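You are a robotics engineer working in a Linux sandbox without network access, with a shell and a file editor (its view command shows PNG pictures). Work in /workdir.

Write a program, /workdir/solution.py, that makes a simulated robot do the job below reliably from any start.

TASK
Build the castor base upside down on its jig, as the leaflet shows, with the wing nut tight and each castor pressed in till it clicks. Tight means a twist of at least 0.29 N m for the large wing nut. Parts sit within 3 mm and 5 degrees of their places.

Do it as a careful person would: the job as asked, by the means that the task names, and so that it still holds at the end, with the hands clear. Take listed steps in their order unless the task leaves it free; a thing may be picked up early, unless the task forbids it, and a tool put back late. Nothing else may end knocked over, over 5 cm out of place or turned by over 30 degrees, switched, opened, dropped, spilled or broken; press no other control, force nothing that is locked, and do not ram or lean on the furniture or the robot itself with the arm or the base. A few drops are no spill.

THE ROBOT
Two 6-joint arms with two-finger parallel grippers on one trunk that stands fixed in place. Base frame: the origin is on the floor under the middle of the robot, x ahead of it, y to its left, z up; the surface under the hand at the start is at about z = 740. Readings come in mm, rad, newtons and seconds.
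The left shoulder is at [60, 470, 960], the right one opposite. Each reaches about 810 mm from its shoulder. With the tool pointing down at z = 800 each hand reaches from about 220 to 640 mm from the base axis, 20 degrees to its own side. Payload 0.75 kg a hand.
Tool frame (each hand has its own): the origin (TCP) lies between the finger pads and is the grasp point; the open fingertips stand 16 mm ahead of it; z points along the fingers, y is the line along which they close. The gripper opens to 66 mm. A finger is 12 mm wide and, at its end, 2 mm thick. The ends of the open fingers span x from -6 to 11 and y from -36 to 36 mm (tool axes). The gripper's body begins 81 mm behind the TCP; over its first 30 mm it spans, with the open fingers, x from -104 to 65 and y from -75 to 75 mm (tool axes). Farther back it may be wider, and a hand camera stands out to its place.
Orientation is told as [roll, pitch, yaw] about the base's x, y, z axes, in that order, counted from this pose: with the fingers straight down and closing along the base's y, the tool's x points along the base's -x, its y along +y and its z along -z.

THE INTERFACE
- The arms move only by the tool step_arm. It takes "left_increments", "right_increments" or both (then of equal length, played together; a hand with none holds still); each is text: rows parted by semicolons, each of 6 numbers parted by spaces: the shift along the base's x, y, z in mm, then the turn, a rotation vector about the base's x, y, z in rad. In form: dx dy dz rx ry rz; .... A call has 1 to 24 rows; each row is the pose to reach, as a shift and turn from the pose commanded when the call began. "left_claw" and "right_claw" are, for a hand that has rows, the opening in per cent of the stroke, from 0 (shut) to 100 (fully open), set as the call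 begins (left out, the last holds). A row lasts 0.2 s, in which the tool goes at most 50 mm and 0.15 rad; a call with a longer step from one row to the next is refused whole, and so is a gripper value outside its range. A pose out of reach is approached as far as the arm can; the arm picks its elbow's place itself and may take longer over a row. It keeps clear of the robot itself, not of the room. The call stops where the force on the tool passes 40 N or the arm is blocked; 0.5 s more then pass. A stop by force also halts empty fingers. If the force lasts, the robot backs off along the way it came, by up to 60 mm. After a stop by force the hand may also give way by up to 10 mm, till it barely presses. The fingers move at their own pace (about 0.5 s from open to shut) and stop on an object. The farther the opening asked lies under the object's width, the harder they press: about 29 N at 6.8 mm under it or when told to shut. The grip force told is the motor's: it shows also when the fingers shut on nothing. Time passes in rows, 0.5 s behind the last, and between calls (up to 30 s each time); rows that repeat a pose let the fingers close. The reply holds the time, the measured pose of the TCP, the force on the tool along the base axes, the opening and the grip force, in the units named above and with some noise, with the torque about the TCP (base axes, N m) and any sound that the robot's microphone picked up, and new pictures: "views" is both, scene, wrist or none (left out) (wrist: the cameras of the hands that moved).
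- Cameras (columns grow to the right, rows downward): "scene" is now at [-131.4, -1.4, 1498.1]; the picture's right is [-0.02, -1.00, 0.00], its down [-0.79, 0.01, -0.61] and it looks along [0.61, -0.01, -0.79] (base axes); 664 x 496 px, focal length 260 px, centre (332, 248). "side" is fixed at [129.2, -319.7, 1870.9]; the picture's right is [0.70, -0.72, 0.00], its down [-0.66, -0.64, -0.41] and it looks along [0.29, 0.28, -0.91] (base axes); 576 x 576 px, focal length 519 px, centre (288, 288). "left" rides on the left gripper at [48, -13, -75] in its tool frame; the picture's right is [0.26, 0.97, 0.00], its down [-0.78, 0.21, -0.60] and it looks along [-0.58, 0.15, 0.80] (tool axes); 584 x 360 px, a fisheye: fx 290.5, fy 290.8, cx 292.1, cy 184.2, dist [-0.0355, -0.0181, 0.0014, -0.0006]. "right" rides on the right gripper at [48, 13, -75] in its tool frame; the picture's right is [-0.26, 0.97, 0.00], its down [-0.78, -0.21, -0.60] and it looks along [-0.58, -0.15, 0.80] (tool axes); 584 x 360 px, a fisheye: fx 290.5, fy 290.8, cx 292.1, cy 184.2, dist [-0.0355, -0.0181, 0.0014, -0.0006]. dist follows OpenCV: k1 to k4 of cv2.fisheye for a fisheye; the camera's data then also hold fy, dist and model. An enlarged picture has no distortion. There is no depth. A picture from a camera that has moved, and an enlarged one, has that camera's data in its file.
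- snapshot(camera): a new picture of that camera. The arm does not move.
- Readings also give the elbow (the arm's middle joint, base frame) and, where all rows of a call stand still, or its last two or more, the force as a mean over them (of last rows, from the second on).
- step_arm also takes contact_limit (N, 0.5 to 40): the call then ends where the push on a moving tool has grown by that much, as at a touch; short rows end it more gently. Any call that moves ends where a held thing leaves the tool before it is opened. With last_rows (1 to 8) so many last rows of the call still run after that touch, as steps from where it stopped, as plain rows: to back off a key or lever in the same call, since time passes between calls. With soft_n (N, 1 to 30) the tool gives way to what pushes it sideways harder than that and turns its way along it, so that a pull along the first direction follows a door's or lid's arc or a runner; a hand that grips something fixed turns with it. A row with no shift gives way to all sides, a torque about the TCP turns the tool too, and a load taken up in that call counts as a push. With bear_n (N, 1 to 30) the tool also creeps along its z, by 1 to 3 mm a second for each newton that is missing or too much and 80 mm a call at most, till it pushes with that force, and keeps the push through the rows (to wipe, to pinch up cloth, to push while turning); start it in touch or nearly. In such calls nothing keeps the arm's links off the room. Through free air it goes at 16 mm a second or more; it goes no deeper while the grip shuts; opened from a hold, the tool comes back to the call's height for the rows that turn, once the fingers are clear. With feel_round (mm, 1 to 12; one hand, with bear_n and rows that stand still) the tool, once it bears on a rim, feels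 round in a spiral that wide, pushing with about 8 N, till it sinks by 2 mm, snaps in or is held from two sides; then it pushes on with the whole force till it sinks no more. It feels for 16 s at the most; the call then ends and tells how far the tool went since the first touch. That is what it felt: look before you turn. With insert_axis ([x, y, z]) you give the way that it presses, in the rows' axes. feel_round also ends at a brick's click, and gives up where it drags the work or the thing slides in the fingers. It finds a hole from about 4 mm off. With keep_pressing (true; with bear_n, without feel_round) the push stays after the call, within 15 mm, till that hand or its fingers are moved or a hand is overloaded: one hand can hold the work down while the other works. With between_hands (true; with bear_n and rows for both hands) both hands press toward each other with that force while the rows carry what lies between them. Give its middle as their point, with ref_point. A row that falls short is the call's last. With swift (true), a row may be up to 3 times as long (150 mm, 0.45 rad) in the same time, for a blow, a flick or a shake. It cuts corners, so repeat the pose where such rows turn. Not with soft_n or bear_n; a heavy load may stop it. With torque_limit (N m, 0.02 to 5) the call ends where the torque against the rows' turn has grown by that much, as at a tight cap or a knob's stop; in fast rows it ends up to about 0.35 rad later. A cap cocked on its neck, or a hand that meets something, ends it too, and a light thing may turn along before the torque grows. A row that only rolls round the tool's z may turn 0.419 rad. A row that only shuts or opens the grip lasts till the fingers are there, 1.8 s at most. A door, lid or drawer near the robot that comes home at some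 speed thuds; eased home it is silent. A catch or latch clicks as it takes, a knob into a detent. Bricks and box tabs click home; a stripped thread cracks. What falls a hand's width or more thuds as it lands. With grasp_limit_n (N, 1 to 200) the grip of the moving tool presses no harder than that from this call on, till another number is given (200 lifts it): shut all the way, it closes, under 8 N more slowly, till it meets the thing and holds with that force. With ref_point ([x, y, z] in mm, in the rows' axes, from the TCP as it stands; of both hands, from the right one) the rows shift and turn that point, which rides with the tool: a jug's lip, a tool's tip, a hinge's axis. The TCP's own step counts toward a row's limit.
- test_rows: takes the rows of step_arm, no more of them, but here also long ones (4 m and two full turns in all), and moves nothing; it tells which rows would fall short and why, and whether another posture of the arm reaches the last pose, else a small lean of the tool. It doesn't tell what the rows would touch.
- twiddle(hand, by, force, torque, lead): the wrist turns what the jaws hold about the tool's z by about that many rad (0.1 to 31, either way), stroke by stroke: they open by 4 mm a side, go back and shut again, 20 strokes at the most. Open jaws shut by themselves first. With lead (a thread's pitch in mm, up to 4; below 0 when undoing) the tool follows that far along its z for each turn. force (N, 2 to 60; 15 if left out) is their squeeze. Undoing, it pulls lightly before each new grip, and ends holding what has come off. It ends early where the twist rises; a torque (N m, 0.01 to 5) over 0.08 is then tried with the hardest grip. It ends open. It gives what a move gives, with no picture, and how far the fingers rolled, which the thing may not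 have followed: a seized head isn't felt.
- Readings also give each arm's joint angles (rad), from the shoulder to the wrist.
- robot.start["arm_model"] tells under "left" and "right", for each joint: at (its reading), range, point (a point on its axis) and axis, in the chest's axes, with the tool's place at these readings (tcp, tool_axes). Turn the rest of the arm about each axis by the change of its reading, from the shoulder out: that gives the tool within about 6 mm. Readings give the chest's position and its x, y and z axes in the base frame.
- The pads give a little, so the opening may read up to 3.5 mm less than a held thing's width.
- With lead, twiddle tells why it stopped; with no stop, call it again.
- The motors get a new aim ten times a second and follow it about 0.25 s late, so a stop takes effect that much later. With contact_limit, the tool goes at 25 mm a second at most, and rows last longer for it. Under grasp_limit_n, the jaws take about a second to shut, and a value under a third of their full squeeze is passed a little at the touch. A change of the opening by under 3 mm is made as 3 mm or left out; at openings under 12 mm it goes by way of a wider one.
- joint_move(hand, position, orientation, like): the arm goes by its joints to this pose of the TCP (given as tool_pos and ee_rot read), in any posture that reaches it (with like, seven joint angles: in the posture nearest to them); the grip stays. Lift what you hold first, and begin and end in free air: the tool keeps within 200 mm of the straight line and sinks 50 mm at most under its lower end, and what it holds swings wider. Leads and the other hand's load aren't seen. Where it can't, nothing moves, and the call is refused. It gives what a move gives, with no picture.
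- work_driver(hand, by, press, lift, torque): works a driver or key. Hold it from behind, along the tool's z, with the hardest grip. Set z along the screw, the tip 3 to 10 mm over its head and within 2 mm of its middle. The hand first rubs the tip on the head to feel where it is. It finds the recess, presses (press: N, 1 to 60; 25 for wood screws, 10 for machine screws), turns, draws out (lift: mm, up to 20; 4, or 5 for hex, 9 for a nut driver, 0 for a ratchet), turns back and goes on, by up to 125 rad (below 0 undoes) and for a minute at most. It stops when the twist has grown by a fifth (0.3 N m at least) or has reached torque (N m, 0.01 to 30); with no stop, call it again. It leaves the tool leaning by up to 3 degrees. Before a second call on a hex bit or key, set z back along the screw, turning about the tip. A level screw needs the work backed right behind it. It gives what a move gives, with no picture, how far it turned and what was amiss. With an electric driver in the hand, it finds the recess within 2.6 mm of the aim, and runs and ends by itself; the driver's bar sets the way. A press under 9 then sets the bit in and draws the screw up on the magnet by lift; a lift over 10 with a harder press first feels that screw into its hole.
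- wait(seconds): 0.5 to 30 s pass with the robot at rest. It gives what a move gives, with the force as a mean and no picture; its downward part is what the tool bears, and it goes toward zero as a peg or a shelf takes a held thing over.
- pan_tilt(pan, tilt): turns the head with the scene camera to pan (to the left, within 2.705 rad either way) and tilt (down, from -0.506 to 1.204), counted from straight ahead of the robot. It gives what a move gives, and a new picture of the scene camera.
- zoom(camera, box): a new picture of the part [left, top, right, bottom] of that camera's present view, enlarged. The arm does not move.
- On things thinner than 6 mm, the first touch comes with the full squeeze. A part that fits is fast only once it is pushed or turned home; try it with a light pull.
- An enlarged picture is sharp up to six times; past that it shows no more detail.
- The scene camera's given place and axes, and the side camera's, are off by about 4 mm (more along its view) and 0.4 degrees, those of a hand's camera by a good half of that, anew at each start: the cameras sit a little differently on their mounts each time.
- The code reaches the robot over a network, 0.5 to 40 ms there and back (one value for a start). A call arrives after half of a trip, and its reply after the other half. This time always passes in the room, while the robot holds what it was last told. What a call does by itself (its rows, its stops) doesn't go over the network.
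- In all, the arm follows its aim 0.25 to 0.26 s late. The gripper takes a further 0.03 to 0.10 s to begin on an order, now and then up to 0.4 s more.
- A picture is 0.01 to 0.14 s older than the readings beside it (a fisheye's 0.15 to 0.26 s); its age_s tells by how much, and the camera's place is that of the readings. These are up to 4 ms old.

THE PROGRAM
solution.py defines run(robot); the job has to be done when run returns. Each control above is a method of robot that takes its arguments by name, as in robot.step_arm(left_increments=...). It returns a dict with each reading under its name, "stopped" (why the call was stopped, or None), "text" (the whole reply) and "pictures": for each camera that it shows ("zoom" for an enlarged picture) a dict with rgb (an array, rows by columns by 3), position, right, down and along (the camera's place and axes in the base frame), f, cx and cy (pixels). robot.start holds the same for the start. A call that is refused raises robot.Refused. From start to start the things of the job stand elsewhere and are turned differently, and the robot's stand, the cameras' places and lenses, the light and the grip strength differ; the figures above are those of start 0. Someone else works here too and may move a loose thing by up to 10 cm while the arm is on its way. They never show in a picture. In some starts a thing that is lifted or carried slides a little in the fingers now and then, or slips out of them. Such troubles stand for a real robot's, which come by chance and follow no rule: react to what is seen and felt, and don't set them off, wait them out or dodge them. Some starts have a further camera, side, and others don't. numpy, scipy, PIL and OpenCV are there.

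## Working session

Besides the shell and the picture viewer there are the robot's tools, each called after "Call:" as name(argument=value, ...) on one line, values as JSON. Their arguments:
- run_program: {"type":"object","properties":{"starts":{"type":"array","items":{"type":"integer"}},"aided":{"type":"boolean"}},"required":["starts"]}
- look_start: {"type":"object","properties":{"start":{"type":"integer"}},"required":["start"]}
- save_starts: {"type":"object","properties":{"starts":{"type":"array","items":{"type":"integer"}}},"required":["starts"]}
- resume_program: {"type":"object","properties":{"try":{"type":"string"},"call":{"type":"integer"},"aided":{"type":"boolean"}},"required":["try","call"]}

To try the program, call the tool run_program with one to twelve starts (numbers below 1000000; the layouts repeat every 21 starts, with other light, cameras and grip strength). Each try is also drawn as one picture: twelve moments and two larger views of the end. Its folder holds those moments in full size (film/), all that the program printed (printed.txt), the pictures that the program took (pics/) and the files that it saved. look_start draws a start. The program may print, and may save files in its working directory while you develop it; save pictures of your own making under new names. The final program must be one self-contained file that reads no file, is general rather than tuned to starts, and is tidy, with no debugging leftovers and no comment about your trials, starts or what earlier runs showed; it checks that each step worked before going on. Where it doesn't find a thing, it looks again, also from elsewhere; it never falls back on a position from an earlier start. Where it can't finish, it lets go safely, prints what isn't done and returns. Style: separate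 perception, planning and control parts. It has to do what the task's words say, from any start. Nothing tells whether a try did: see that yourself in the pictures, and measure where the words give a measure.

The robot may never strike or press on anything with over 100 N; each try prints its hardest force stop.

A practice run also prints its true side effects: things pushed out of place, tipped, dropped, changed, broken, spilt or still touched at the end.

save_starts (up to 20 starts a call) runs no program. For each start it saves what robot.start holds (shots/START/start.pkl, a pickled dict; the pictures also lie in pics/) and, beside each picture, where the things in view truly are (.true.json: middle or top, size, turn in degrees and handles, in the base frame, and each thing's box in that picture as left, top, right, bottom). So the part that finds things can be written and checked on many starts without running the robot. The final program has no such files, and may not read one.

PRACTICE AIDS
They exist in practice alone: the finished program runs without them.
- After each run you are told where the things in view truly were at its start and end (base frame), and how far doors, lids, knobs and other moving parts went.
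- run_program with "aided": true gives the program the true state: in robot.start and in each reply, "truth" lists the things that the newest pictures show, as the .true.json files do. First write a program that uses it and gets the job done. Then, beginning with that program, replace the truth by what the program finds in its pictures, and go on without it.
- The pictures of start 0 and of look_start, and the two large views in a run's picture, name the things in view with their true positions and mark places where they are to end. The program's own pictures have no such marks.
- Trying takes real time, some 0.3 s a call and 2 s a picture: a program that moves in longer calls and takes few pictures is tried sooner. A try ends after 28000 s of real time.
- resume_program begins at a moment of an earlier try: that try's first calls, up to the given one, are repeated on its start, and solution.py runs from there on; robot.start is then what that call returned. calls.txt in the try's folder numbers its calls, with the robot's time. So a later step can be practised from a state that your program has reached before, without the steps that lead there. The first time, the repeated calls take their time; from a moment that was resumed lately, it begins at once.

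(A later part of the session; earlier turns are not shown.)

```bash
cd /workdir; cat src/00_head.py src/10_shape.py src/11_parts.py
```

```text
"""Builds the five-legged castor base upside down on its jig, in the leaflet's order.

Parts of the program: geometry, part models, perception, planning, control and the job itself.
Lengths are in mm and angles in rad; a pose is a 4 x 4 matrix in the robot's base frame.
"""
import itertools
import math

import cv2
import numpy as np
from scipy.spatial import ConvexHull
from scipy.spatial.transform import Rotation

# ======================================================================================
# Geometry
# ======================================================================================

EX, EY, EZ = np.eye(3)
DEG = math.pi / 180
DOWN = np.diag([-1.0, 1.0, -1.0])       # the tool's axes with the fingers straight down


def unit(v):
    v = np.asarray(v, float)
    return v / np.maximum(np.linalg.norm(v, axis=-1, keepdims=True), 1e-12)


def norm(v):
    return float(np.linalg.norm(v))


def wrap(angle):
    return (angle + math.pi) % (2 * math.pi) - math.pi


def rot(vector):
    """The rotation matrix of a rotation vector."""
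    return cv2.Rodrigues(np.array(vector, float))[0]


def rotvec(matrix):
    return Rotation.from_matrix(matrix[:3, :3]).as_rotvec()


def frame(rotation=None, at=(0, 0, 0)):
    pose = np.eye(4)
    if rotation is not None:
        pose[:3, :3] = rotation
    pose[:3, 3] = at
    return pose


def shift(*xyz):
    return frame(at=xyz[0] if len(xyz) == 1 else xyz)


def turn(axis, angle):
    return frame(rot(np.asarray(axis, float) * angle))


def inverse(pose):
    return frame(pose[:3, :3].T, -pose[:3, :3].T @ pose[:3, 3])


def apply(pose, points):
    return np.asarray(points, float) @ pose[:3, :3].T + pose[:3, 3]


def raised(pose, height):
    return shift(0, 0, height) @ pose


def heading(vector):
    return math.atan2(vector[1], vector[0])


def angle_between(a, b):
    return math.acos(float(np.clip(unit(a) @ unit(b), -1, 1)))


def swing(a, b):
    """The smallest rotation that takes direction a to direction b."""
    return rot(unit(np.cross(a, b)) * angle_between(a, b))


def twist(step):
    """The pose that a shift and a rotation vector (six numbers) stand for."""
    return frame(rot(step[3:]), step[:3])


def untwist(pose):
    return np.r_[pose[:3, 3], rotvec(pose)]


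def difference(goal, pose):
    """The shift and rotation vector, along the base's axes, from pose to goal."""
    return np.r_[goal[:3, 3] - pose[:3, 3], rotvec(goal[:3, :3] @ pose[:3, :3].T)]


def stepped(pose, step):
    """The pose after a shift and a turn about its origin, both along the base's axes."""
    return frame(rot(step[3:]) @ pose[:3, :3], pose[:3, 3] + step[:3])


def blend(a, b, share):
    return stepped(a, difference(b, a) * share)


# ======================================================================================
# Part models
# ======================================================================================

class Solid:
    """A convex piece of a thing."""

    def __init__(self, points):
        points = np.asarray(points, float)
        hull = ConvexHull(points)
        self.points = points[hull.vertices]
        self.planes = np.unique(hull.equations.round(5), axis=0)
        self.centre = (self.points.min(0) + self.points.max(0)) / 2
        self.radius = float(np.linalg.norm(self.points - self.centre, axis=1).max())


class Shape:
    """A rigid thing: its sharp edges and round walls for the eye, and its convex pieces."""

    def __init__(self, step=2.0):
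        self.step = step
        self.edges = np.zeros((0, 12))      # place, tangent and the normals of the two faces
        self.walls = np.zeros((0, 9))       # place on the axis, axis, radius, its slope, spare
        self.solids = []
        self.sketches = {}                  # samples of the edges in sight, by way of looking

    def add(self, other, pose):
        """Takes in another shape, which stands at a pose in this one's frame."""
        axes = pose[:3, :3].T
        edges, walls = other.edges, other.walls
        self.edges = np.vstack([self.edges, np.c_[
            apply(pose, edges[:, :3]), (edges[:, 3:].reshape(-1, 3) @ axes).reshape(-1, 9)]])
        self.walls = np.vstack([self.walls, np.c_[
            apply(pose, walls[:, :3]), walls[:, 3:6] @ axes, walls[:, 6:]]])
        self.solids += [Solid(apply(pose, solid.points)) for solid in other.solids]

    @property
    def points(self):
        return np.vstack([solid.points for solid in self.solids])

    @property
    def middle(self):
        return (self.points.min(0) + self.points.max(0)) / 2

    def corners(self, margin):
        return np.array(list(itertools.product(*zip(self.points.min(0) - margin,
                                                    self.points.max(0) + margin))))

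    def line(self, a, b, normal_a, normal_b):
        a, b = np.array(a, float), np.array(b, float)
        count = max(1, round(norm(b - a) / self.step + 0.013))
        places = a + np.outer((np.arange(count) + 0.5) / count, b - a)
        rest = np.r_[unit(b - a), unit(normal_a), unit(normal_b)]
        self.edges = np.vstack([self.edges, np.c_[places, np.tile(rest, (count, 1))]])

    def outline(self, corners, z, facing=1, closed=True):
        """The level edges of an anticlockwise outline; z may be one height for each corner."""
        corners = np.c_[corners, np.broadcast_to(z, len(corners))]
        for a, b in list(zip(corners, np.roll(corners, -1, 0)))[:None if closed else -1]:
            self.line(a, b, facing * EZ, np.cross(b - a, EZ))

    def upright(self, before, corner, after, low, high):
        """The upright edge at a corner of an anticlockwise outline."""
        a, b, c = (np.r_[p, 0.0] for p in (before, corner, after))
        self.line(b + low * EZ, b + high * EZ, np.cross(b - a, EZ), np.cross(c - b, EZ))

    def ring(self, radius, z, facing=1, outward=1, base=np.eye(4), arc=(0, 2 * math.pi)):
        count = max(3, round(radius * (arc[1] - arc[0]) / self.step + 0.013))
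        angles = arc[0] + (np.arange(count) + 0.5) / count * (arc[1] - arc[0])
        radial = np.c_[np.cos(angles), np.sin(angles), 0 * angles]
        axes = base[:3, :3].T
        rows = np.c_[apply(base, radial * radius + z * EZ), np.cross(EZ, radial) @ axes,
                     np.tile(facing * EZ @ axes, (count, 1)), outward * radial @ axes]
        self.edges = np.vstack([self.edges, rows])

    def wall(self, radius, low, high, base=np.eye(4), top_radius=None):
        """A round wall, seen by its two outlines."""
        slope = 0 if top_radius is None else (top_radius - radius) / (high - low)
        count = max(1, round((high - low) / self.step + 0.013))
        rise = (np.arange(count) + 0.5) / count * (high - low)
        rows = np.c_[apply(base, np.outer(low + rise, EZ)), np.tile(base[:3, 2], (count, 1)),
                     radius + slope * rise, np.full(count, slope), np.zeros(count)]
        self.walls = np.vstack([self.walls, rows])

    def drum(self, radius, low, high, base=np.eye(4), top_radius=None, sides=16):
        angles = np.arange(sides) * 2 * math.pi / sides
        circle = np.c_[np.cos(angles), np.sin(angles), 0 * angles]
        points = np.r_[circle * radius + low * EZ, circle * (top_radius or radius) + high * EZ]
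        self.solids.append(Solid(apply(base, points)))

    def block(self, xs, ys, zs, base=np.eye(4)):
        self.solids.append(Solid(apply(base, list(itertools.product(xs, ys, zs)))))

    def board(self, half_length, half_width, low, high, base=np.eye(4)):
        """A plain block with its edges."""
        corners = np.array([(1, 1), (-1, 1), (-1, -1), (1, -1)]) * [half_length, half_width]
        corners += base[:2, 3]
        self.outline(corners, high)
        self.outline(corners, low, -1)
        self.block((-half_length, half_length), (-half_width, half_width), (low, high), base)

    def facing(self, eye):
        """The edge samples that face an eye in the thing's frame: places, tangents, numbers."""
        sight = unit(eye - self.edges[:, :3])
        front = np.maximum((sight * self.edges[:, 6:9]).sum(1), (sight * self.edges[:, 9:]).sum(1))
        keep = np.flatnonzero(front > 0.05)
        places, tangents, numbers = [self.edges[keep, :3]], [self.edges[keep, 3:6]], [keep]
        if len(self.walls):
            centre, axis = self.walls[:, :3], self.walls[:, 3:6]
            radius, slope = self.walls[:, 6:7], self.walls[:, 7:8]
            rise = ((eye - centre) * axis).sum(1, keepdims=True)
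            across = eye - centre - rise * axis
            cosine = (radius + slope * rise) / np.linalg.norm(across, axis=1, keepdims=True)
            keep = np.flatnonzero(abs(cosine[:, 0]) < 0.9)
            sine = np.sqrt(np.maximum(1 - cosine ** 2, 0))
            for k, side in enumerate((1, -1)):
                radial = unit(across) * cosine + side * sine * np.cross(axis, unit(across))
                places.append((centre + radial * radius)[keep])
                tangents.append(unit(axis + radial * slope)[keep])
                numbers.append(keep + len(self.edges) + k * len(self.walls))
        return np.vstack(places), np.vstack(tangents), np.concatenate(numbers)


TABLE = 740.0                               # the work top's height
HUB_TOP, STUD_TOP, JIG_FLOOR, SLOT_FLOOR = 62.0, 89.0, 12.0, 22.0       # above the work top
SLOT_ANGLES = [k * 72 * DEG for k in (0, 1, -1, 2, -2)]


def hub_shape():
    """The hub on its jig. Origin: on the work top under the stud; x: along one slot."""
    hub = Shape(2.5)
    radius, back, front, wide, neck = 57.9, 33.25, 47.0, 15.93, 8.93
    mouth, gap = math.sqrt(radius ** 2 - neck ** 2), math.asin(neck / radius)
    slot = np.array([(mouth - 2, -neck - 10), (mouth, -neck), (front, -neck), (front, -wide),
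                     (back, -wide), (back, wide), (front, wide), (front, neck), (mouth, neck),
                     (mouth - 2, neck + 10)])
    for angle in SLOT_ANGLES:
        corners = slot @ rot(EZ * angle)[:2, :2].T
        hub.outline(corners[1:-1], HUB_TOP, closed=False)
        hub.ring(radius, HUB_TOP, arc=(angle + gap, angle + 72 * DEG - gap))
        hub.upright(*corners[:3], SLOT_FLOOR, HUB_TOP)
        hub.upright(*corners[-3:], SLOT_FLOOR, HUB_TOP)
    hub.ring(radius, JIG_FLOOR, facing=-1)
    hub.wall(radius, JIG_FLOOR, HUB_TOP)
    hub.drum(radius - 0.5, 0, HUB_TOP, sides=25)
    hub.wall(4.85, HUB_TOP + 1, STUD_TOP - 1.5)
    hub.ring(4.0, STUD_TOP)
    hub.drum(4.9, HUB_TOP, STUD_TOP)
    hub.step = 7.0
    hub.ring(213.7, 21.7)
    hub.ring(172.4, 21.7, outward=-1)
    hub.ring(172.4, JIG_FLOOR, facing=-1, outward=-1)
    hub.ring(215.6, 0, facing=-1)
    return hub



def finger_shape(side):
    """One finger, in the tool's axes, where it stands when the gripper is shut."""
    finger = Shape(1.5)
    near, far, heel, apex, knee, back, ridge = np.array(
        [(8.5, 0.35, 16.65), (-0.95, 0, 15.85), (-22.2, 5.75, -45), (2.3, 1.65, 0),
         (10.35, 5.4, -40), (8.5, 1.9, 16.65), (18.45, 20.15, -30)]) * [1, side, 1]
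    for a, b in ((near, far), (far, heel), (apex, knee), (back, ridge)):
        finger.line(a, b, -side * EY, -side * EY)
    root = np.array([(27, 6, -45), (27, 20, -45), (-22, 20, -45), (-1, 2, 16)]) * [1, side, 1]
    finger.solids.append(Solid([near, far, heel, back, ridge, *root]))
    return finger


FINGERS = {side: finger_shape(side) for side in (1, -1)}
HUB = hub_shape()


LEG_SEAT, SOCKET, SOCKET_TOP = 122.5, 72.0, 38.4    # a leg's middle from the stud; along and up a leg


def leg_shape():
    """A leg. Origin: the middle of its underside; x: from the T-shaped head to the socket."""
    leg = Shape(2.0)
    half = [(59, 13.08, 27.6), (-63.03, 18.03, 40), (-63.03, 8.6, 40), (-75.83, 8.6, 40),
            (-75.83, 15.47, 40), (-89, 15.47, 40)]
    corners = np.array(half + [(x, -y, z) for x, y, z in half[::-1]])
    leg.outline(corners[:, :2], corners[:, 2], closed=False)
    leg.outline(corners[:, :2], 3.8, -1, closed=False)
    for k in (1, 4, 5, 6, 7, 10):
        leg.upright(*corners[k - 1:k + 2, :2], 3.8, 40)
    near, far, mirror = np.array([-59.8, 14.7, 39.7]), np.array([56, 10.0, 27.9]), [1, -1, 1]
    for a, b in ((near, far), (near * mirror, far * mirror), (near, near * mirror)):
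        leg.line(a, b, EZ, EZ)
    socket = shift(SOCKET, 0, 0)
    leg.ring(16.93, SOCKET_TOP, base=socket)
    leg.ring(9.45, SOCKET_TOP, outward=-1, base=socket)
    leg.ring(16.93, 3.8, -1, base=socket, arc=(-2.3, 2.3))
    leg.wall(16.93, 3.8, SOCKET_TOP, socket)
    leg.drum(16.93, 0, SOCKET_TOP, socket)
    leg.block((-89, -75.83), (-15.47, 15.47), (0, 40))
    leg.block((-75.83, -63.03), (-8.6, 8.6), (0, 40))
    leg.solids.append(Solid([(x, y * side, z * up) for x, y, z in half[:2]
                             for side in (1, -1) for up in (0, 1)]))
    return leg


STEM, AXLE = 21.3, np.array([14.1, 0.0, 29.0])      # a castor's stem length and its axle's middle


def castor_shape():
    """A castor. Origin: on the stem, under its collar; z: away from the stem's tip; y: the axle."""
    castor = Shape(1.5)
    castor.wall(5.02, 1.6 - STEM, 0)
    castor.ring(3.4, -STEM, -1)
    castor.ring(5.02, 1.6 - STEM, -1)
    castor.drum(5.02, 1 - STEM, 0, sides=10)
    castor.ring(8.0, 0, -1)
    castor.ring(8.0, 1.7)
    castor.wall(8.4, 2.2, 14)
    castor.drum(8.2, 0, 25, sides=12)
    for side in (1, -1):
        wheel = shift(AXLE) @ turn(EX, -side * math.pi / 2)
        castor.ring(16.07, 21.2, base=wheel)
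        castor.ring(20, 19.56, base=wheel)
        castor.ring(20, 10, -1, base=wheel)
        castor.wall(20, 10, 19.56, wheel)
        castor.ring(22.7, 5.45, base=wheel, arc=sorted((-0.25 * side, 1.6 * side)))
        castor.drum(20, 10, 19.56, wheel, sides=20)
        castor.drum(20, 19.56, 21.2, wheel, 18.5, sides=12)
    arc = np.linspace(-0.25, 1.8, 8)
    hood = np.r_[np.c_[np.cos(arc), 0 * arc, -np.sin(arc)] * 22.7, [[0, 0, 5]]] + AXLE
    castor.solids.append(Solid(np.r_[hood + 5.45 * EY, hood - 5.45 * EY]))
    return castor


BUSH_TOP, FLANGE = 25.0, 2.7


def bush_shape():
    """A bush. Origin: the middle of its narrow end; z: toward the flange."""
    bush = Shape(1.3)
    bush.ring(12.5, BUSH_TOP)
    bush.ring(12.5, BUSH_TOP - FLANGE, -1)
    bush.drum(12.5, BUSH_TOP - FLANGE, BUSH_TOP, sides=20)
    bush.ring(6.5, BUSH_TOP, outward=-1)
    bush.wall(8.02, 1.8, BUSH_TOP - FLANGE)
    bush.ring(8.02, 1.8, -1)
    bush.ring(5.3, 0, -1, outward=-1)
    bush.drum(8.02, 0.3, BUSH_TOP - FLANGE)
    return bush


def nut_shape():
    """The wing nut. Origin: the middle of its seat; x: along the wings."""
    nut = Shape(1.3)
    nut.ring(11.5, 14.15)
    nut.ring(5.3, 14.15, outward=-1)
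    nut.wall(11.5, 0, 14.15)
    nut.ring(11.5, 0, -1)
    nut.drum(11.5, 0, 14.15)
    wing = [(9.6, 2.8), (19.2, 6.2), (24.8, 16), (24, 24.7), (16.4, 24.85), (8, 12.6)]
    for side in (1, -1):
        nut.solids.append(Solid([(x * side, y, z) for x, z in wing for y in (2.33, -2.33)]))
        for ((x0, z0), (x1, z1)), y in itertools.product(zip(wing, wing[1:]), (2.33, -2.33)):
            nut.line((x0 * side, y, z0), (x1 * side, y, z1), ((z1 - z0) * side, 0, x0 - x1), (0, y, 0))
    return nut


WASHER_TOP, WASHER_REST = 2.5, 22.3                 # its thickness, and its height on its stand


def washer_shape():
    washer = Shape(1.5)
    washer.ring(15, WASHER_TOP)
    washer.ring(15, 0, -1)
    washer.ring(5.3, WASHER_TOP, outward=-1)
    for k in range(6):
        washer.block((5.3, 14), (-5.3, 5.3), (0, WASHER_TOP), turn(EZ, k * math.pi / 3))
    return washer


def stand_shape():
    """The washer's stand."""
    stand = Shape(2.0)
    stand.board(21.85, 21.85, 0, 11.75)
    stand.wall(11.5, 11.75, WASHER_REST)
    stand.drum(11.5, 11.75, WASHER_REST)
    stand.ring(4.6, 30.3)
    stand.drum(4.6, WASHER_REST, 30.3, sides=10)
    return stand


def peg_board_shape():
    board = Shape(4.0)
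    board.board(135.4, 21.85, 0, 11.7)
    for k in range(-2, 3):
        board.ring(4.6, 21.4, base=shift(55.2 * k, 0, 0))
        board.drum(4.6, 11.7, 21.4, shift(55.2 * k, 0, 0), sides=8)
    return board


def rack_shape():
    rack = Shape(4.0)
    rack.board(165.6, 28, 0, 11.5)
    rack.board(150.8, 16, 11.5, 35)
    for k in range(-2, 3):
        rack.ring(5.6, 35, outward=-1, base=shift(66.3 * k, 0, 0))
    return rack


def jig_shape():
    """The jig's floor and rim as an obstacle; its edges are part of the hub's shape."""
    jig = Shape()
    jig.drum(215.6, 0, JIG_FLOOR, sides=40)
    for k in range(24):
        jig.block((172.4, 213.7), (-26, 26), (0, 21.7), turn(EZ, k * 15 * DEG))
    return jig


DISC_TOP = 16.0


def disc_shape():
    """The clamp disc. Origin: the middle of its flat side; z: toward the boss."""
    disc = Shape(2.5)
    disc.ring(52, 3.8)
    disc.ring(52, 0, -1)
    disc.drum(52, 0, 3.8, sides=32)
    disc.step = 1.5
    disc.ring(20, DISC_TOP)
    disc.ring(20, 3.8, -1)
    disc.wall(20, 3.8, DISC_TOP)
    disc.drum(20, 3.8, DISC_TOP, sides=24)
    disc.ring(5.4, DISC_TOP, outward=-1)
    return disc


LEG, CASTOR, BUSH, NUT = leg_shape(), castor_shape(), bush_shape(), nut_shape()
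WASHER, STAND, DISC = washer_shape(), stand_shape(), disc_shape()
PEG_BOARD, RACK, JIG = peg_board_shape(), rack_shape(), jig_shape()
```

```bash
cd /workdir; cat src/20_fit.py src/22_search.py src/25_calib.py
```

```text
# ======================================================================================
# Perception
# ======================================================================================

class Body:
    """A pose that a fit may adjust, with the spread of its first guess along its own axes."""

    def __init__(self, pose, spread=None, shape=None):
        self.pose, self.guess, self.shape = pose.copy(), pose.copy(), shape
        self.spread = None if spread is None else np.asarray(spread, float)
        if self.spread is not None and self.spread.ndim == 1:
            self.spread = np.diag(self.spread ** 2)
        self.covariance = self.spread
        self.support, self.seen = 0.0, 0


def level_spread(pose, across, up, lean, spin):
    """The covariance, along a pose's own axes, of spreads that are given along the base's."""
    axes = np.kron(np.eye(2), pose[:3, :3].T)
    return axes @ np.diag(np.square([across, across, up, lean, lean, spin])) @ axes.T


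class View:
    """A picture without distortion, and the camera that took it."""

    def __init__(self, picture, camera=None):
        self.rgb = np.asarray(picture["rgb"])
        axes = np.c_[picture["right"], picture["down"], picture["along"]]
        self.told = frame(Rotation.from_matrix(axes).as_matrix(), picture["position"])
        self.camera = camera or Body(self.told)
        self.f, self.centre = picture["f"], np.array([picture["cx"], picture["cy"]]) - 0.5
        self.size = np.array(self.rgb.shape[1::-1])
        self.covers = []                    # (shape, pose) of what stands in the way
        self.tensors = {}

    def project(self, points):
        local = apply(inverse(self.camera.pose), points)
        return local[..., :2] / np.maximum(local[..., 2:], 1.0) * self.f + self.centre

    def on_level(self, pixels, z):
        """Where the rays through these pixels meet a level plane."""
        pixels = np.asarray(pixels, float)
        rays = np.concatenate([(pixels - self.centre) / self.f, np.ones_like(pixels[..., :1])], -1)
        rays = rays @ self.camera.pose[:3, :3].T
        return self.camera.pose[:3, 3] + rays * (z - self.camera.pose[2, 3]) / rays[..., 2:]

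    def contains(self, pixels, margin=0):
        return ((pixels >= margin) & (pixels <= self.size - 1 - margin)).all(-1)

    def tensor(self, blur):
        """The products of the colour gradients, relative to the brightness round about."""
        if blur not in self.tensors:
            smooth = cv2.GaussianBlur(self.rgb.astype(np.float32), (0, 0), blur)
            light = cv2.GaussianBlur(smooth.mean(2), (0, 0), 4 + 2 * blur) + 40
            gain = (math.hypot(blur, 0.9) / 8 / light)[..., None]
            gx = cv2.Sobel(smooth, -1, 1, 0) * gain
            gy = cv2.Sobel(smooth, -1, 0, 1) * gain
            self.tensors[blur] = np.dstack([(gx * gx).mean(2), (gx * gy).mean(2), (gy * gy).mean(2)])
        return self.tensors[blur]

    def contrast(self, pixels, normals, blur):
        """How strong an edge with these normals is at these pixels (samples x places x 2)."""
        tensor = cv2.remap(self.tensor(blur), pixels.astype(np.float32), None, cv2.INTER_LINEAR)
        x, y = normals[:, :1], normals[:, 1:]
        across = tensor[..., 0] * x * x + 2 * tensor[..., 1] * x * y + tensor[..., 2] * y * y
        along = tensor[..., 0] + tensor[..., 2] - across
        return np.sqrt(np.maximum(across - 3 * along, 0))


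def hidden(eye, points, covers):
    """Which of the points a convex piece of the covers, (shape, pose) each, hides from the eye."""
    result = np.zeros(len(points), bool)
    for shape, pose in covers:
        back = inverse(pose)
        start = apply(back, eye)
        rays = apply(back, points) - start
        lengths = np.linalg.norm(rays, axis=1)
        for solid in shape.solids:
            to_centre = solid.centre - start
            reach = rays @ to_centre / lengths
            near = np.flatnonzero((to_centre @ to_centre - reach ** 2 < solid.radius ** 2) & ~result)
            if not len(near):
                continue
            height = solid.planes[:, :3] @ start + solid.planes[:, 3] + 0.3
            rate = rays[near] @ solid.planes[:, :3].T
            cross = -height / np.where(abs(rate) < 1e-9, 1e-9, rate)
            enter = np.where(rate < 0, cross, 0).max(1)
            leave = np.where(rate >= 0, cross, 1).min(1)
            result[near] = enter < np.minimum(leave, 1)
    return result


def visible_edges(view, body, others=()):
    """The edge samples of a body that the view shows: places, tangents (own frame), numbers."""
    eye = view.camera.pose[:3, 3]
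    places, tangents, numbers = body.shape.facing(apply(inverse(body.pose), eye))
    world = apply(body.pose, places)
    ahead = (world - eye) @ view.camera.pose[:3, 2] > 10
    keep = np.flatnonzero(ahead & view.contains(view.project(world), 3))
    covers = [(b.shape, b.pose) for b in dict.fromkeys([body, *others])]
    covers += [(s, view.camera.pose @ p if mounted else p) for s, p, mounted in view.covers]
    keep = keep[~hidden(eye, world[keep], covers)]
    return places[keep], tangents[keep], numbers[keep]


def edge_pixels(view, body, places, tangents):
    """Where edge samples lie in the picture, their normals there and their camera coordinates."""
    relative = inverse(view.camera.pose) @ body.pose
    local = apply(relative, places)
    along = tangents @ relative[:3, :3].T
    flat = local[:, :2] / local[:, 2:]
    way = unit(along[:, :2] - flat * along[:, 2:])
    return flat * view.f + view.centre, np.c_[-way[:, 1], way[:, 0]], local


FAINT = 0.018       # the contrast at which an edge counts half


def match_edges(view, pixels, normals, width):
    """The offset of the picture's edge from each sample along its normal, and its trust."""
    blur = 0.7 if width < 3 else 1.2
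    steps = np.arange(-math.ceil(2.5 * width) - 1, math.ceil(2.5 * width) + 2.0)
    profile = view.contrast(pixels[:, None] + normals[:, None] * steps[:, None], normals, blur)
    left, middle, right = profile[:, :-2], profile[:, 1:-1], profile[:, 2:]
    peak = (middle > left) & (middle >= right)
    offsets = steps[1:-1] + peak * (left - right) / np.minimum(2 * (left - 2 * middle + right), -1e-9)
    rivals = cv2.dilate(profile, np.ones((1, 7), np.uint8))[:, 1:-1]
    strength = peak * middle ** 2 / (middle ** 2 + FAINT ** 2 + (0.3 * rivals) ** 2)
    weight = strength ** 2 * np.exp(-0.5 * (offsets / width) ** 2)
    total = weight.sum(1)
    return (weight * offsets).sum(1) / np.maximum(total, 1e-9), total / (total + 0.15)


def fit(sightings, widths=(5, 3, 2, 1.3, 1, 1)):
    """Adjusts the free bodies and cameras till the models' edges lie on the pictures' edges.

    sightings is a list of (view, bodies). Each body is left with its covariance, the number of
    its edge samples that were in sight and the share of them that found an edge.
    """
    bodies = dict.fromkeys(b for view, group in sightings for b in (view.camera, *group))
    free = [b for b in bodies if b.spread is not None]
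    slots = {b: slice(6 * i, 6 * i + 6) for i, b in enumerate(free)}
    samples = {}
    for count, width in enumerate(widths):
        normal, pull = np.zeros((6 * len(free),) * 2), np.zeros(6 * len(free))
        for body in free:
            weight = np.linalg.inv(body.spread)
            normal[slots[body], slots[body]] = weight
            pull[slots[body]] = weight @ untwist(inverse(body.pose) @ body.guess)
        trusts = {b: [] for b in bodies}
        for view, group in sightings:
            for body in group:
                if count % 2 == 0:
                    samples[view, body] = visible_edges(view, body, group)
                places, tangents, _ = samples[view, body]
                if not len(places):
                    continue
                pixels, normals, local = edge_pixels(view, body, places, tangents)
                offsets, trust = match_edges(view, pixels, normals, width)
                trusts[body].append(trust)
                slope = np.c_[normals, -(normals * local[:, :2]).sum(1) / local[:, 2]]
                slope *= view.f / local[:, 2:]
                jacobian = np.zeros((len(places), len(pull)))
                if view.camera in slots:
                    jacobian[:, slots[view.camera]] = np.c_[-slope, np.cross(slope, local)]
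                if body in slots:
                    own = slope @ (view.camera.pose[:3, :3].T @ body.pose[:3, :3])
                    jacobian[:, slots[body]] = np.c_[own, np.cross(places, own)]
                weighted = jacobian.T * (trust / (1.5 * width ** 2))
                normal += weighted @ jacobian
                pull += weighted @ offsets
        covariance = np.linalg.inv(normal) if free else normal
        step = covariance @ pull
        for body in free:
            body.pose = body.pose @ twist(step[slots[body]])
            body.covariance = covariance[slots[body], slots[body]]
    for body, parts in trusts.items():
        body.seen = sum(map(len, parts))
        body.support = float(np.concatenate(parts).mean()) if parts else 0.0


def best_offset(view, bodies, reach):
    """The shift in the picture, up to reach pixels, that lays the bodies' edges best on its edges."""
    found = [edge_pixels(view, b, *visible_edges(view, b, bodies)[:2])[:2] for b in bodies]
    pixels, normals = (np.vstack(part) for part in zip(*found))
    if len(pixels) < 8:
        return np.zeros(2), 0.0
    thin = slice(None, None, 1 + len(pixels) // 300)
    pitch = max(1.5, reach / 14)
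    steps = np.arange(-round(reach / pitch), round(reach / pitch) + 1) * pitch
    grid = np.stack(np.meshgrid(steps, steps), -1).reshape(-1, 2)
    contrast = view.contrast(pixels[thin, None] + grid, normals[thin], 1.2 if pitch < 3 else 2.0)
    score = (contrast ** 2 / (contrast ** 2 + (2 * FAINT) ** 2)).mean(0)
    best = np.argmax(score * (1 - 0.15 * (grid ** 2).sum(1) / reach ** 2))
    return grid[best], float(score[best])


def aim_camera(view, bodies, reach):
    """Turns the view's camera so that the bodies fall where the picture shows them."""
    offset, _ = best_offset(view, bodies, reach)
    view.camera.pose = view.camera.pose @ frame(rot(np.array([offset[1], -offset[0], 0]) / view.f))



BINS, SAMPLES, NEUTRAL = 8, 64, 80      # edge directions; samples of a sketch; a hidden edge's score


def sketch(shape, eye):
    """A fixed number of the edge samples that an eye in the shape's frame sees."""
    centre = shape.middle
    key = (*(unit(eye - centre) * 7).round(), round(math.log(norm(eye - centre))))
    if key not in shape.sketches:
        places, tangents, _ = shape.facing(eye)
        seen = np.flatnonzero(~hidden(eye, places, [(shape, np.eye(4))]))
        chosen = seen[np.linspace(0, len(seen) - 1, SAMPLES).astype(int)]
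        shape.sketches[key] = np.c_[places[chosen], tangents[chosen]]
    return shape.sketches[key]


def silhouette(view, bodies, grow=0):
    """The pixels that the bodies cover."""
    mask = np.zeros(view.size[::-1], np.uint8)
    for body in bodies:
        for solid in body.shape.solids:
            outline = cv2.convexHull(view.project(apply(body.pose, solid.points)).round().astype(np.int32))
            cv2.fillConvexPoly(mask, outline, 1)
            if grow:
                cv2.polylines(mask, [outline], True, 1, 2 * grow)
    return mask > 0


class EdgeMap:
    """How well each pixel of a view lies on an edge, for each direction that the edge may have."""

    def __init__(self, view, slack):
        self.view, self.slack = view, slack
        tensor = view.tensor(1.2)
        layers = []
        for angle in np.arange(BINS) * math.pi / BINS:
            x, y = math.cos(angle), math.sin(angle)
            mix = np.array([[4 * x * x - 3, 8 * x * y, 4 * y * y - 3]], np.float32)
            energy = np.maximum(cv2.transform(tensor, mix), 0)
            layer = (energy / (energy + (1.6 * FAINT) ** 2) * 255).astype(np.uint8)
            layers.append(cv2.dilate(layer, cv2.getStructuringElement(cv2.MORPH_ELLIPSE, (2 * slack + 1,) * 2)))
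        self.layers = np.array(layers)

    def erase(self, body, whole):
        """Takes out what a found body accounts for: all that it covers, or just its own edges."""
        if whole:
            self.layers[:, silhouette(self.view, [body], self.slack + 1)] = NEUTRAL
            return
        places, tangents, _ = visible_edges(self.view, body)
        pixels, normals, local = edge_pixels(self.view, body, places, tangents)
        along = normals[:, ::-1] * [1, -1] * self.view.f / local[:, 2:] * body.shape.step * 0.6
        strokes = np.stack([pixels - along, pixels + along], 1).round().astype(np.int32)
        for k, layer in enumerate(self.layers):
            near = abs(normals @ [math.cos(k * math.pi / BINS), math.sin(k * math.pi / BINS)]) > 0.8
            mask = cv2.polylines(np.zeros_like(layer), strokes[near], False, 1, 2 * self.slack + 4)
            np.minimum(layer, NEUTRAL, out=layer, where=mask > 0)

    def scores(self, shape, poses, offsets):
        """How well the shape matches at each pose (rows) when shifted by each offset (pixels)."""
        view, (width, height) = self.view, self.view.size
        relative = inverse(view.camera.pose) @ poses
        eyes = -np.einsum("tab,ta->tb", relative[:, :3, :3], relative[:, :3, 3])
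        samples = np.array([sketch(shape, eye) for eye in eyes])
        axes = relative[:, :3, :3].transpose(0, 2, 1)
        local, along = samples[..., :3] @ axes + relative[:, None, :3, 3], samples[..., 3:] @ axes
        flat = local[..., :2] / local[..., 2:]
        way = along[..., :2] - flat * along[..., 2:]
        bins = (np.arctan2(way[..., 0], -way[..., 1]) / math.pi * BINS).round().astype(int) % BINS
        pixels = (flat * view.f + view.centre).round().astype(int)
        low = pixels.min((0, 1)) + offsets.min(0)
        size = pixels.max((0, 1)) + offsets.max(0) - low + 1
        window = np.full((BINS, size[1], size[0]), NEUTRAL, np.uint8)
        a, b = np.clip(low, 0, [width, height]), np.clip(low + size, 0, [width, height])
        window[:, a[1] - low[1]:b[1] - low[1], a[0] - low[0]:b[0] - low[0]] = (
            self.layers[:, a[1]:b[1], a[0]:b[0]])
        starts = ((bins * size[1] + pixels[..., 1] - low[1]) * size[0] + pixels[..., 0] - low[0])
        steps, window = offsets[:, 1] * size[0] + offsets[:, 0], window.ravel()
        return np.array([window.take(start[:, None] + steps).sum(0, np.uint16)
                         for start in starts]) / (255.0 * SAMPLES)

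    def search(self, shape, rests, region, level=TABLE, least=0.45):
        """The poses that match best, each with its score, with the shape's middle in a region.

        rests are the poses that the shape may have over the origin of its support.
        """
        view, middle, found = self.view, shape.middle, []
        middles = rests[:, :3, :3] @ middle + rests[:, :3, 3]
        height, stride = level + middles[:, 2].mean(), self.slack + 1
        rows, columns = np.nonzero(region[::stride, ::stride])
        spots = np.c_[columns, rows] * stride
        tiles = spots // round(0.1 * view.f)
        for tile in np.unique(tiles, axis=0):
            own = spots[(tiles == tile).all(1)]
            anchor = own.mean(0).round().astype(int)
            poses = rests.copy()
            poses[:, :3, 3] += view.on_level(anchor, height) - middles
            scores = self.scores(shape, poses, own - anchor)
            best, which = scores.max(0), scores.argmax(0)
            for _ in range(4):
                k = best.argmax()
                if best[k] < least:
                    break
                pose = rests[which[k]].copy()
                pose[:3, 3] += view.on_level(own[k], level + middles[which[k], 2]) - middles[which[k]]
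                found.append((best[k], pose))
                best[np.linalg.norm(own - own[k], axis=1) < 5 * stride] = 0
        return sorted(found, key=lambda pair: -pair[0])


def resting(shape, ups, turns, symmetry=1):
    """The poses of a shape on a level support: each of its directions in ups on top, at each turn."""
    poses = []
    for up in ups:
        up = unit(up)
        level = swing(up, EZ) if up[2] > -0.999 else rot(EX * math.pi)
        height = -(shape.points @ up).min()
        poses += [frame(rot(EZ * k * 2 * math.pi / turns / symmetry) @ level, height * EZ) for k in range(turns)]
    return np.array(poses)


def find_mount(view, mount, fingers):
    """The camera's pose in the tool's frame, from the fingers' outlines in its picture."""
    own = View.__new__(View)
    own.__dict__.update(view.__dict__, covers=[])
    own.camera = Body(mount, [2.5, 2.5, 2.5, 0.004, 0.004, 0.004])
    offset = best_offset(own, fingers, 0.06 * own.f)[0] / own.f
    own.camera.pose = mount @ shift(*(-90 * offset), 0)
    fit([(own, fingers)])
    return own.camera if min(finger.support for finger in fingers) > 0.4 else None


def find_camera(view, hub, doubt):
    """Fits the view's camera, whose aim may be off by up to doubt, to the hub on its jig."""
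    told, best = view.camera.pose, (0.0, None)
    for roll in (0.0, 0.05, -0.05, 0.1, -0.1)[:1 + 2 * round(doubt / 0.1)]:
        view.camera = Body(told, [20, 20, 20, 0.1, 0.1, 0.1])
        view.camera.pose = told @ turn(EZ, roll)
        aim_camera(view, [hub], doubt * view.f)
        fit([(view, [hub])], (8, 6, 4, 3, 2, 1.3, 1, 1))
        best = max(best, (hub.support, view.camera), key=lambda pair: pair[0])
        if best[0] > 0.72:
            break
    view.camera = best[1]
    return best[0] > 0.55


class Calibration:
    """Learns how the arms truly stand, and where the hub is, from their cameras' pictures of it.

    The unknowns of each arm are its joints' offsets, its base and its camera's mount.
    """

    ARM = [3 * DEG] * 6 + [1.5] * 3 + [0.15 * DEG] * 3 + [2.5] * 3 + [0.25 * DEG] * 3
    HUB = [15, 15, 0.1, 1e-4, 1e-4, 0.1]
    NOISE = np.diag(np.square([0.4] * 3 + [0.1 * DEG] * 3))

    def __init__(self, arms, hub):
        self.arms, self.hub, self.hub_guess = arms, hub, hub.pose.copy()
        self.mounts = [arm.mount for arm in arms]
        self.spread = np.array(self.ARM * len(arms) + self.HUB)
        self.errors = np.zeros(len(self.spread))
        self.sightings = []

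    def add(self, arm, camera, of_hub):
        """Notes a fitted camera: its pose in the hub's world, or in the tool's frame."""
        seen = inverse(self.hub.pose) @ camera.pose if of_hub else camera.pose
        noise = camera.covariance + self.NOISE * (1 if of_hub else 0.5)
        self.sightings.append((arm, arm.q if of_hub else None, seen,
                               np.linalg.cholesky(np.linalg.inv(noise)).T))

    def adopt(self, errors):
        for arm, mount, own in zip(self.arms, self.mounts, errors[:-6].reshape(-1, 18)):
            shoulder = arm.chain.shoulder
            arm.chain.offsets = own[:6]
            arm.chain.base = shift(shoulder) @ twist(own[6:12]) @ shift(-shoulder)
            arm.mount = mount @ twist(own[12:])
        self.hub.pose = self.hub_guess @ twist(errors[-6:])

    def misses(self, errors):
        self.adopt(errors)
        back = inverse(self.hub.pose)
        return np.array([weight @ untwist(inverse(seen) @ (
            arm.mount if q is None else back @ arm.chain.forward(q) @ arm.mount))
            for arm, q, seen, weight in self.sightings])

    def solve(self):
        """Adopts the errors that explain the sightings best; gives each sighting's miss."""
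        for _ in range(3):
            misses = self.misses(self.errors)
            slopes = np.stack([self.misses(self.errors + step * 1e-3) - misses
                               for step in np.diag(self.spread)], -1) * 1e3
            step = np.zeros(len(self.spread))
            for count in range(4):
                left = np.linalg.norm(misses + slopes @ step, axis=1)
                trust = 1 / np.sqrt(1 + (left / 4) ** 2) if count else np.ones(len(left))
                rows = (slopes * trust[:, None, None]).reshape(-1, len(step))
                step = -np.linalg.solve(rows.T @ rows + np.eye(len(step)), self.errors / self.spread
                                        + rows.T @ (misses * trust[:, None]).ravel())
            self.errors = self.errors + step * self.spread
        return np.linalg.norm(self.misses(self.errors), axis=1)
```

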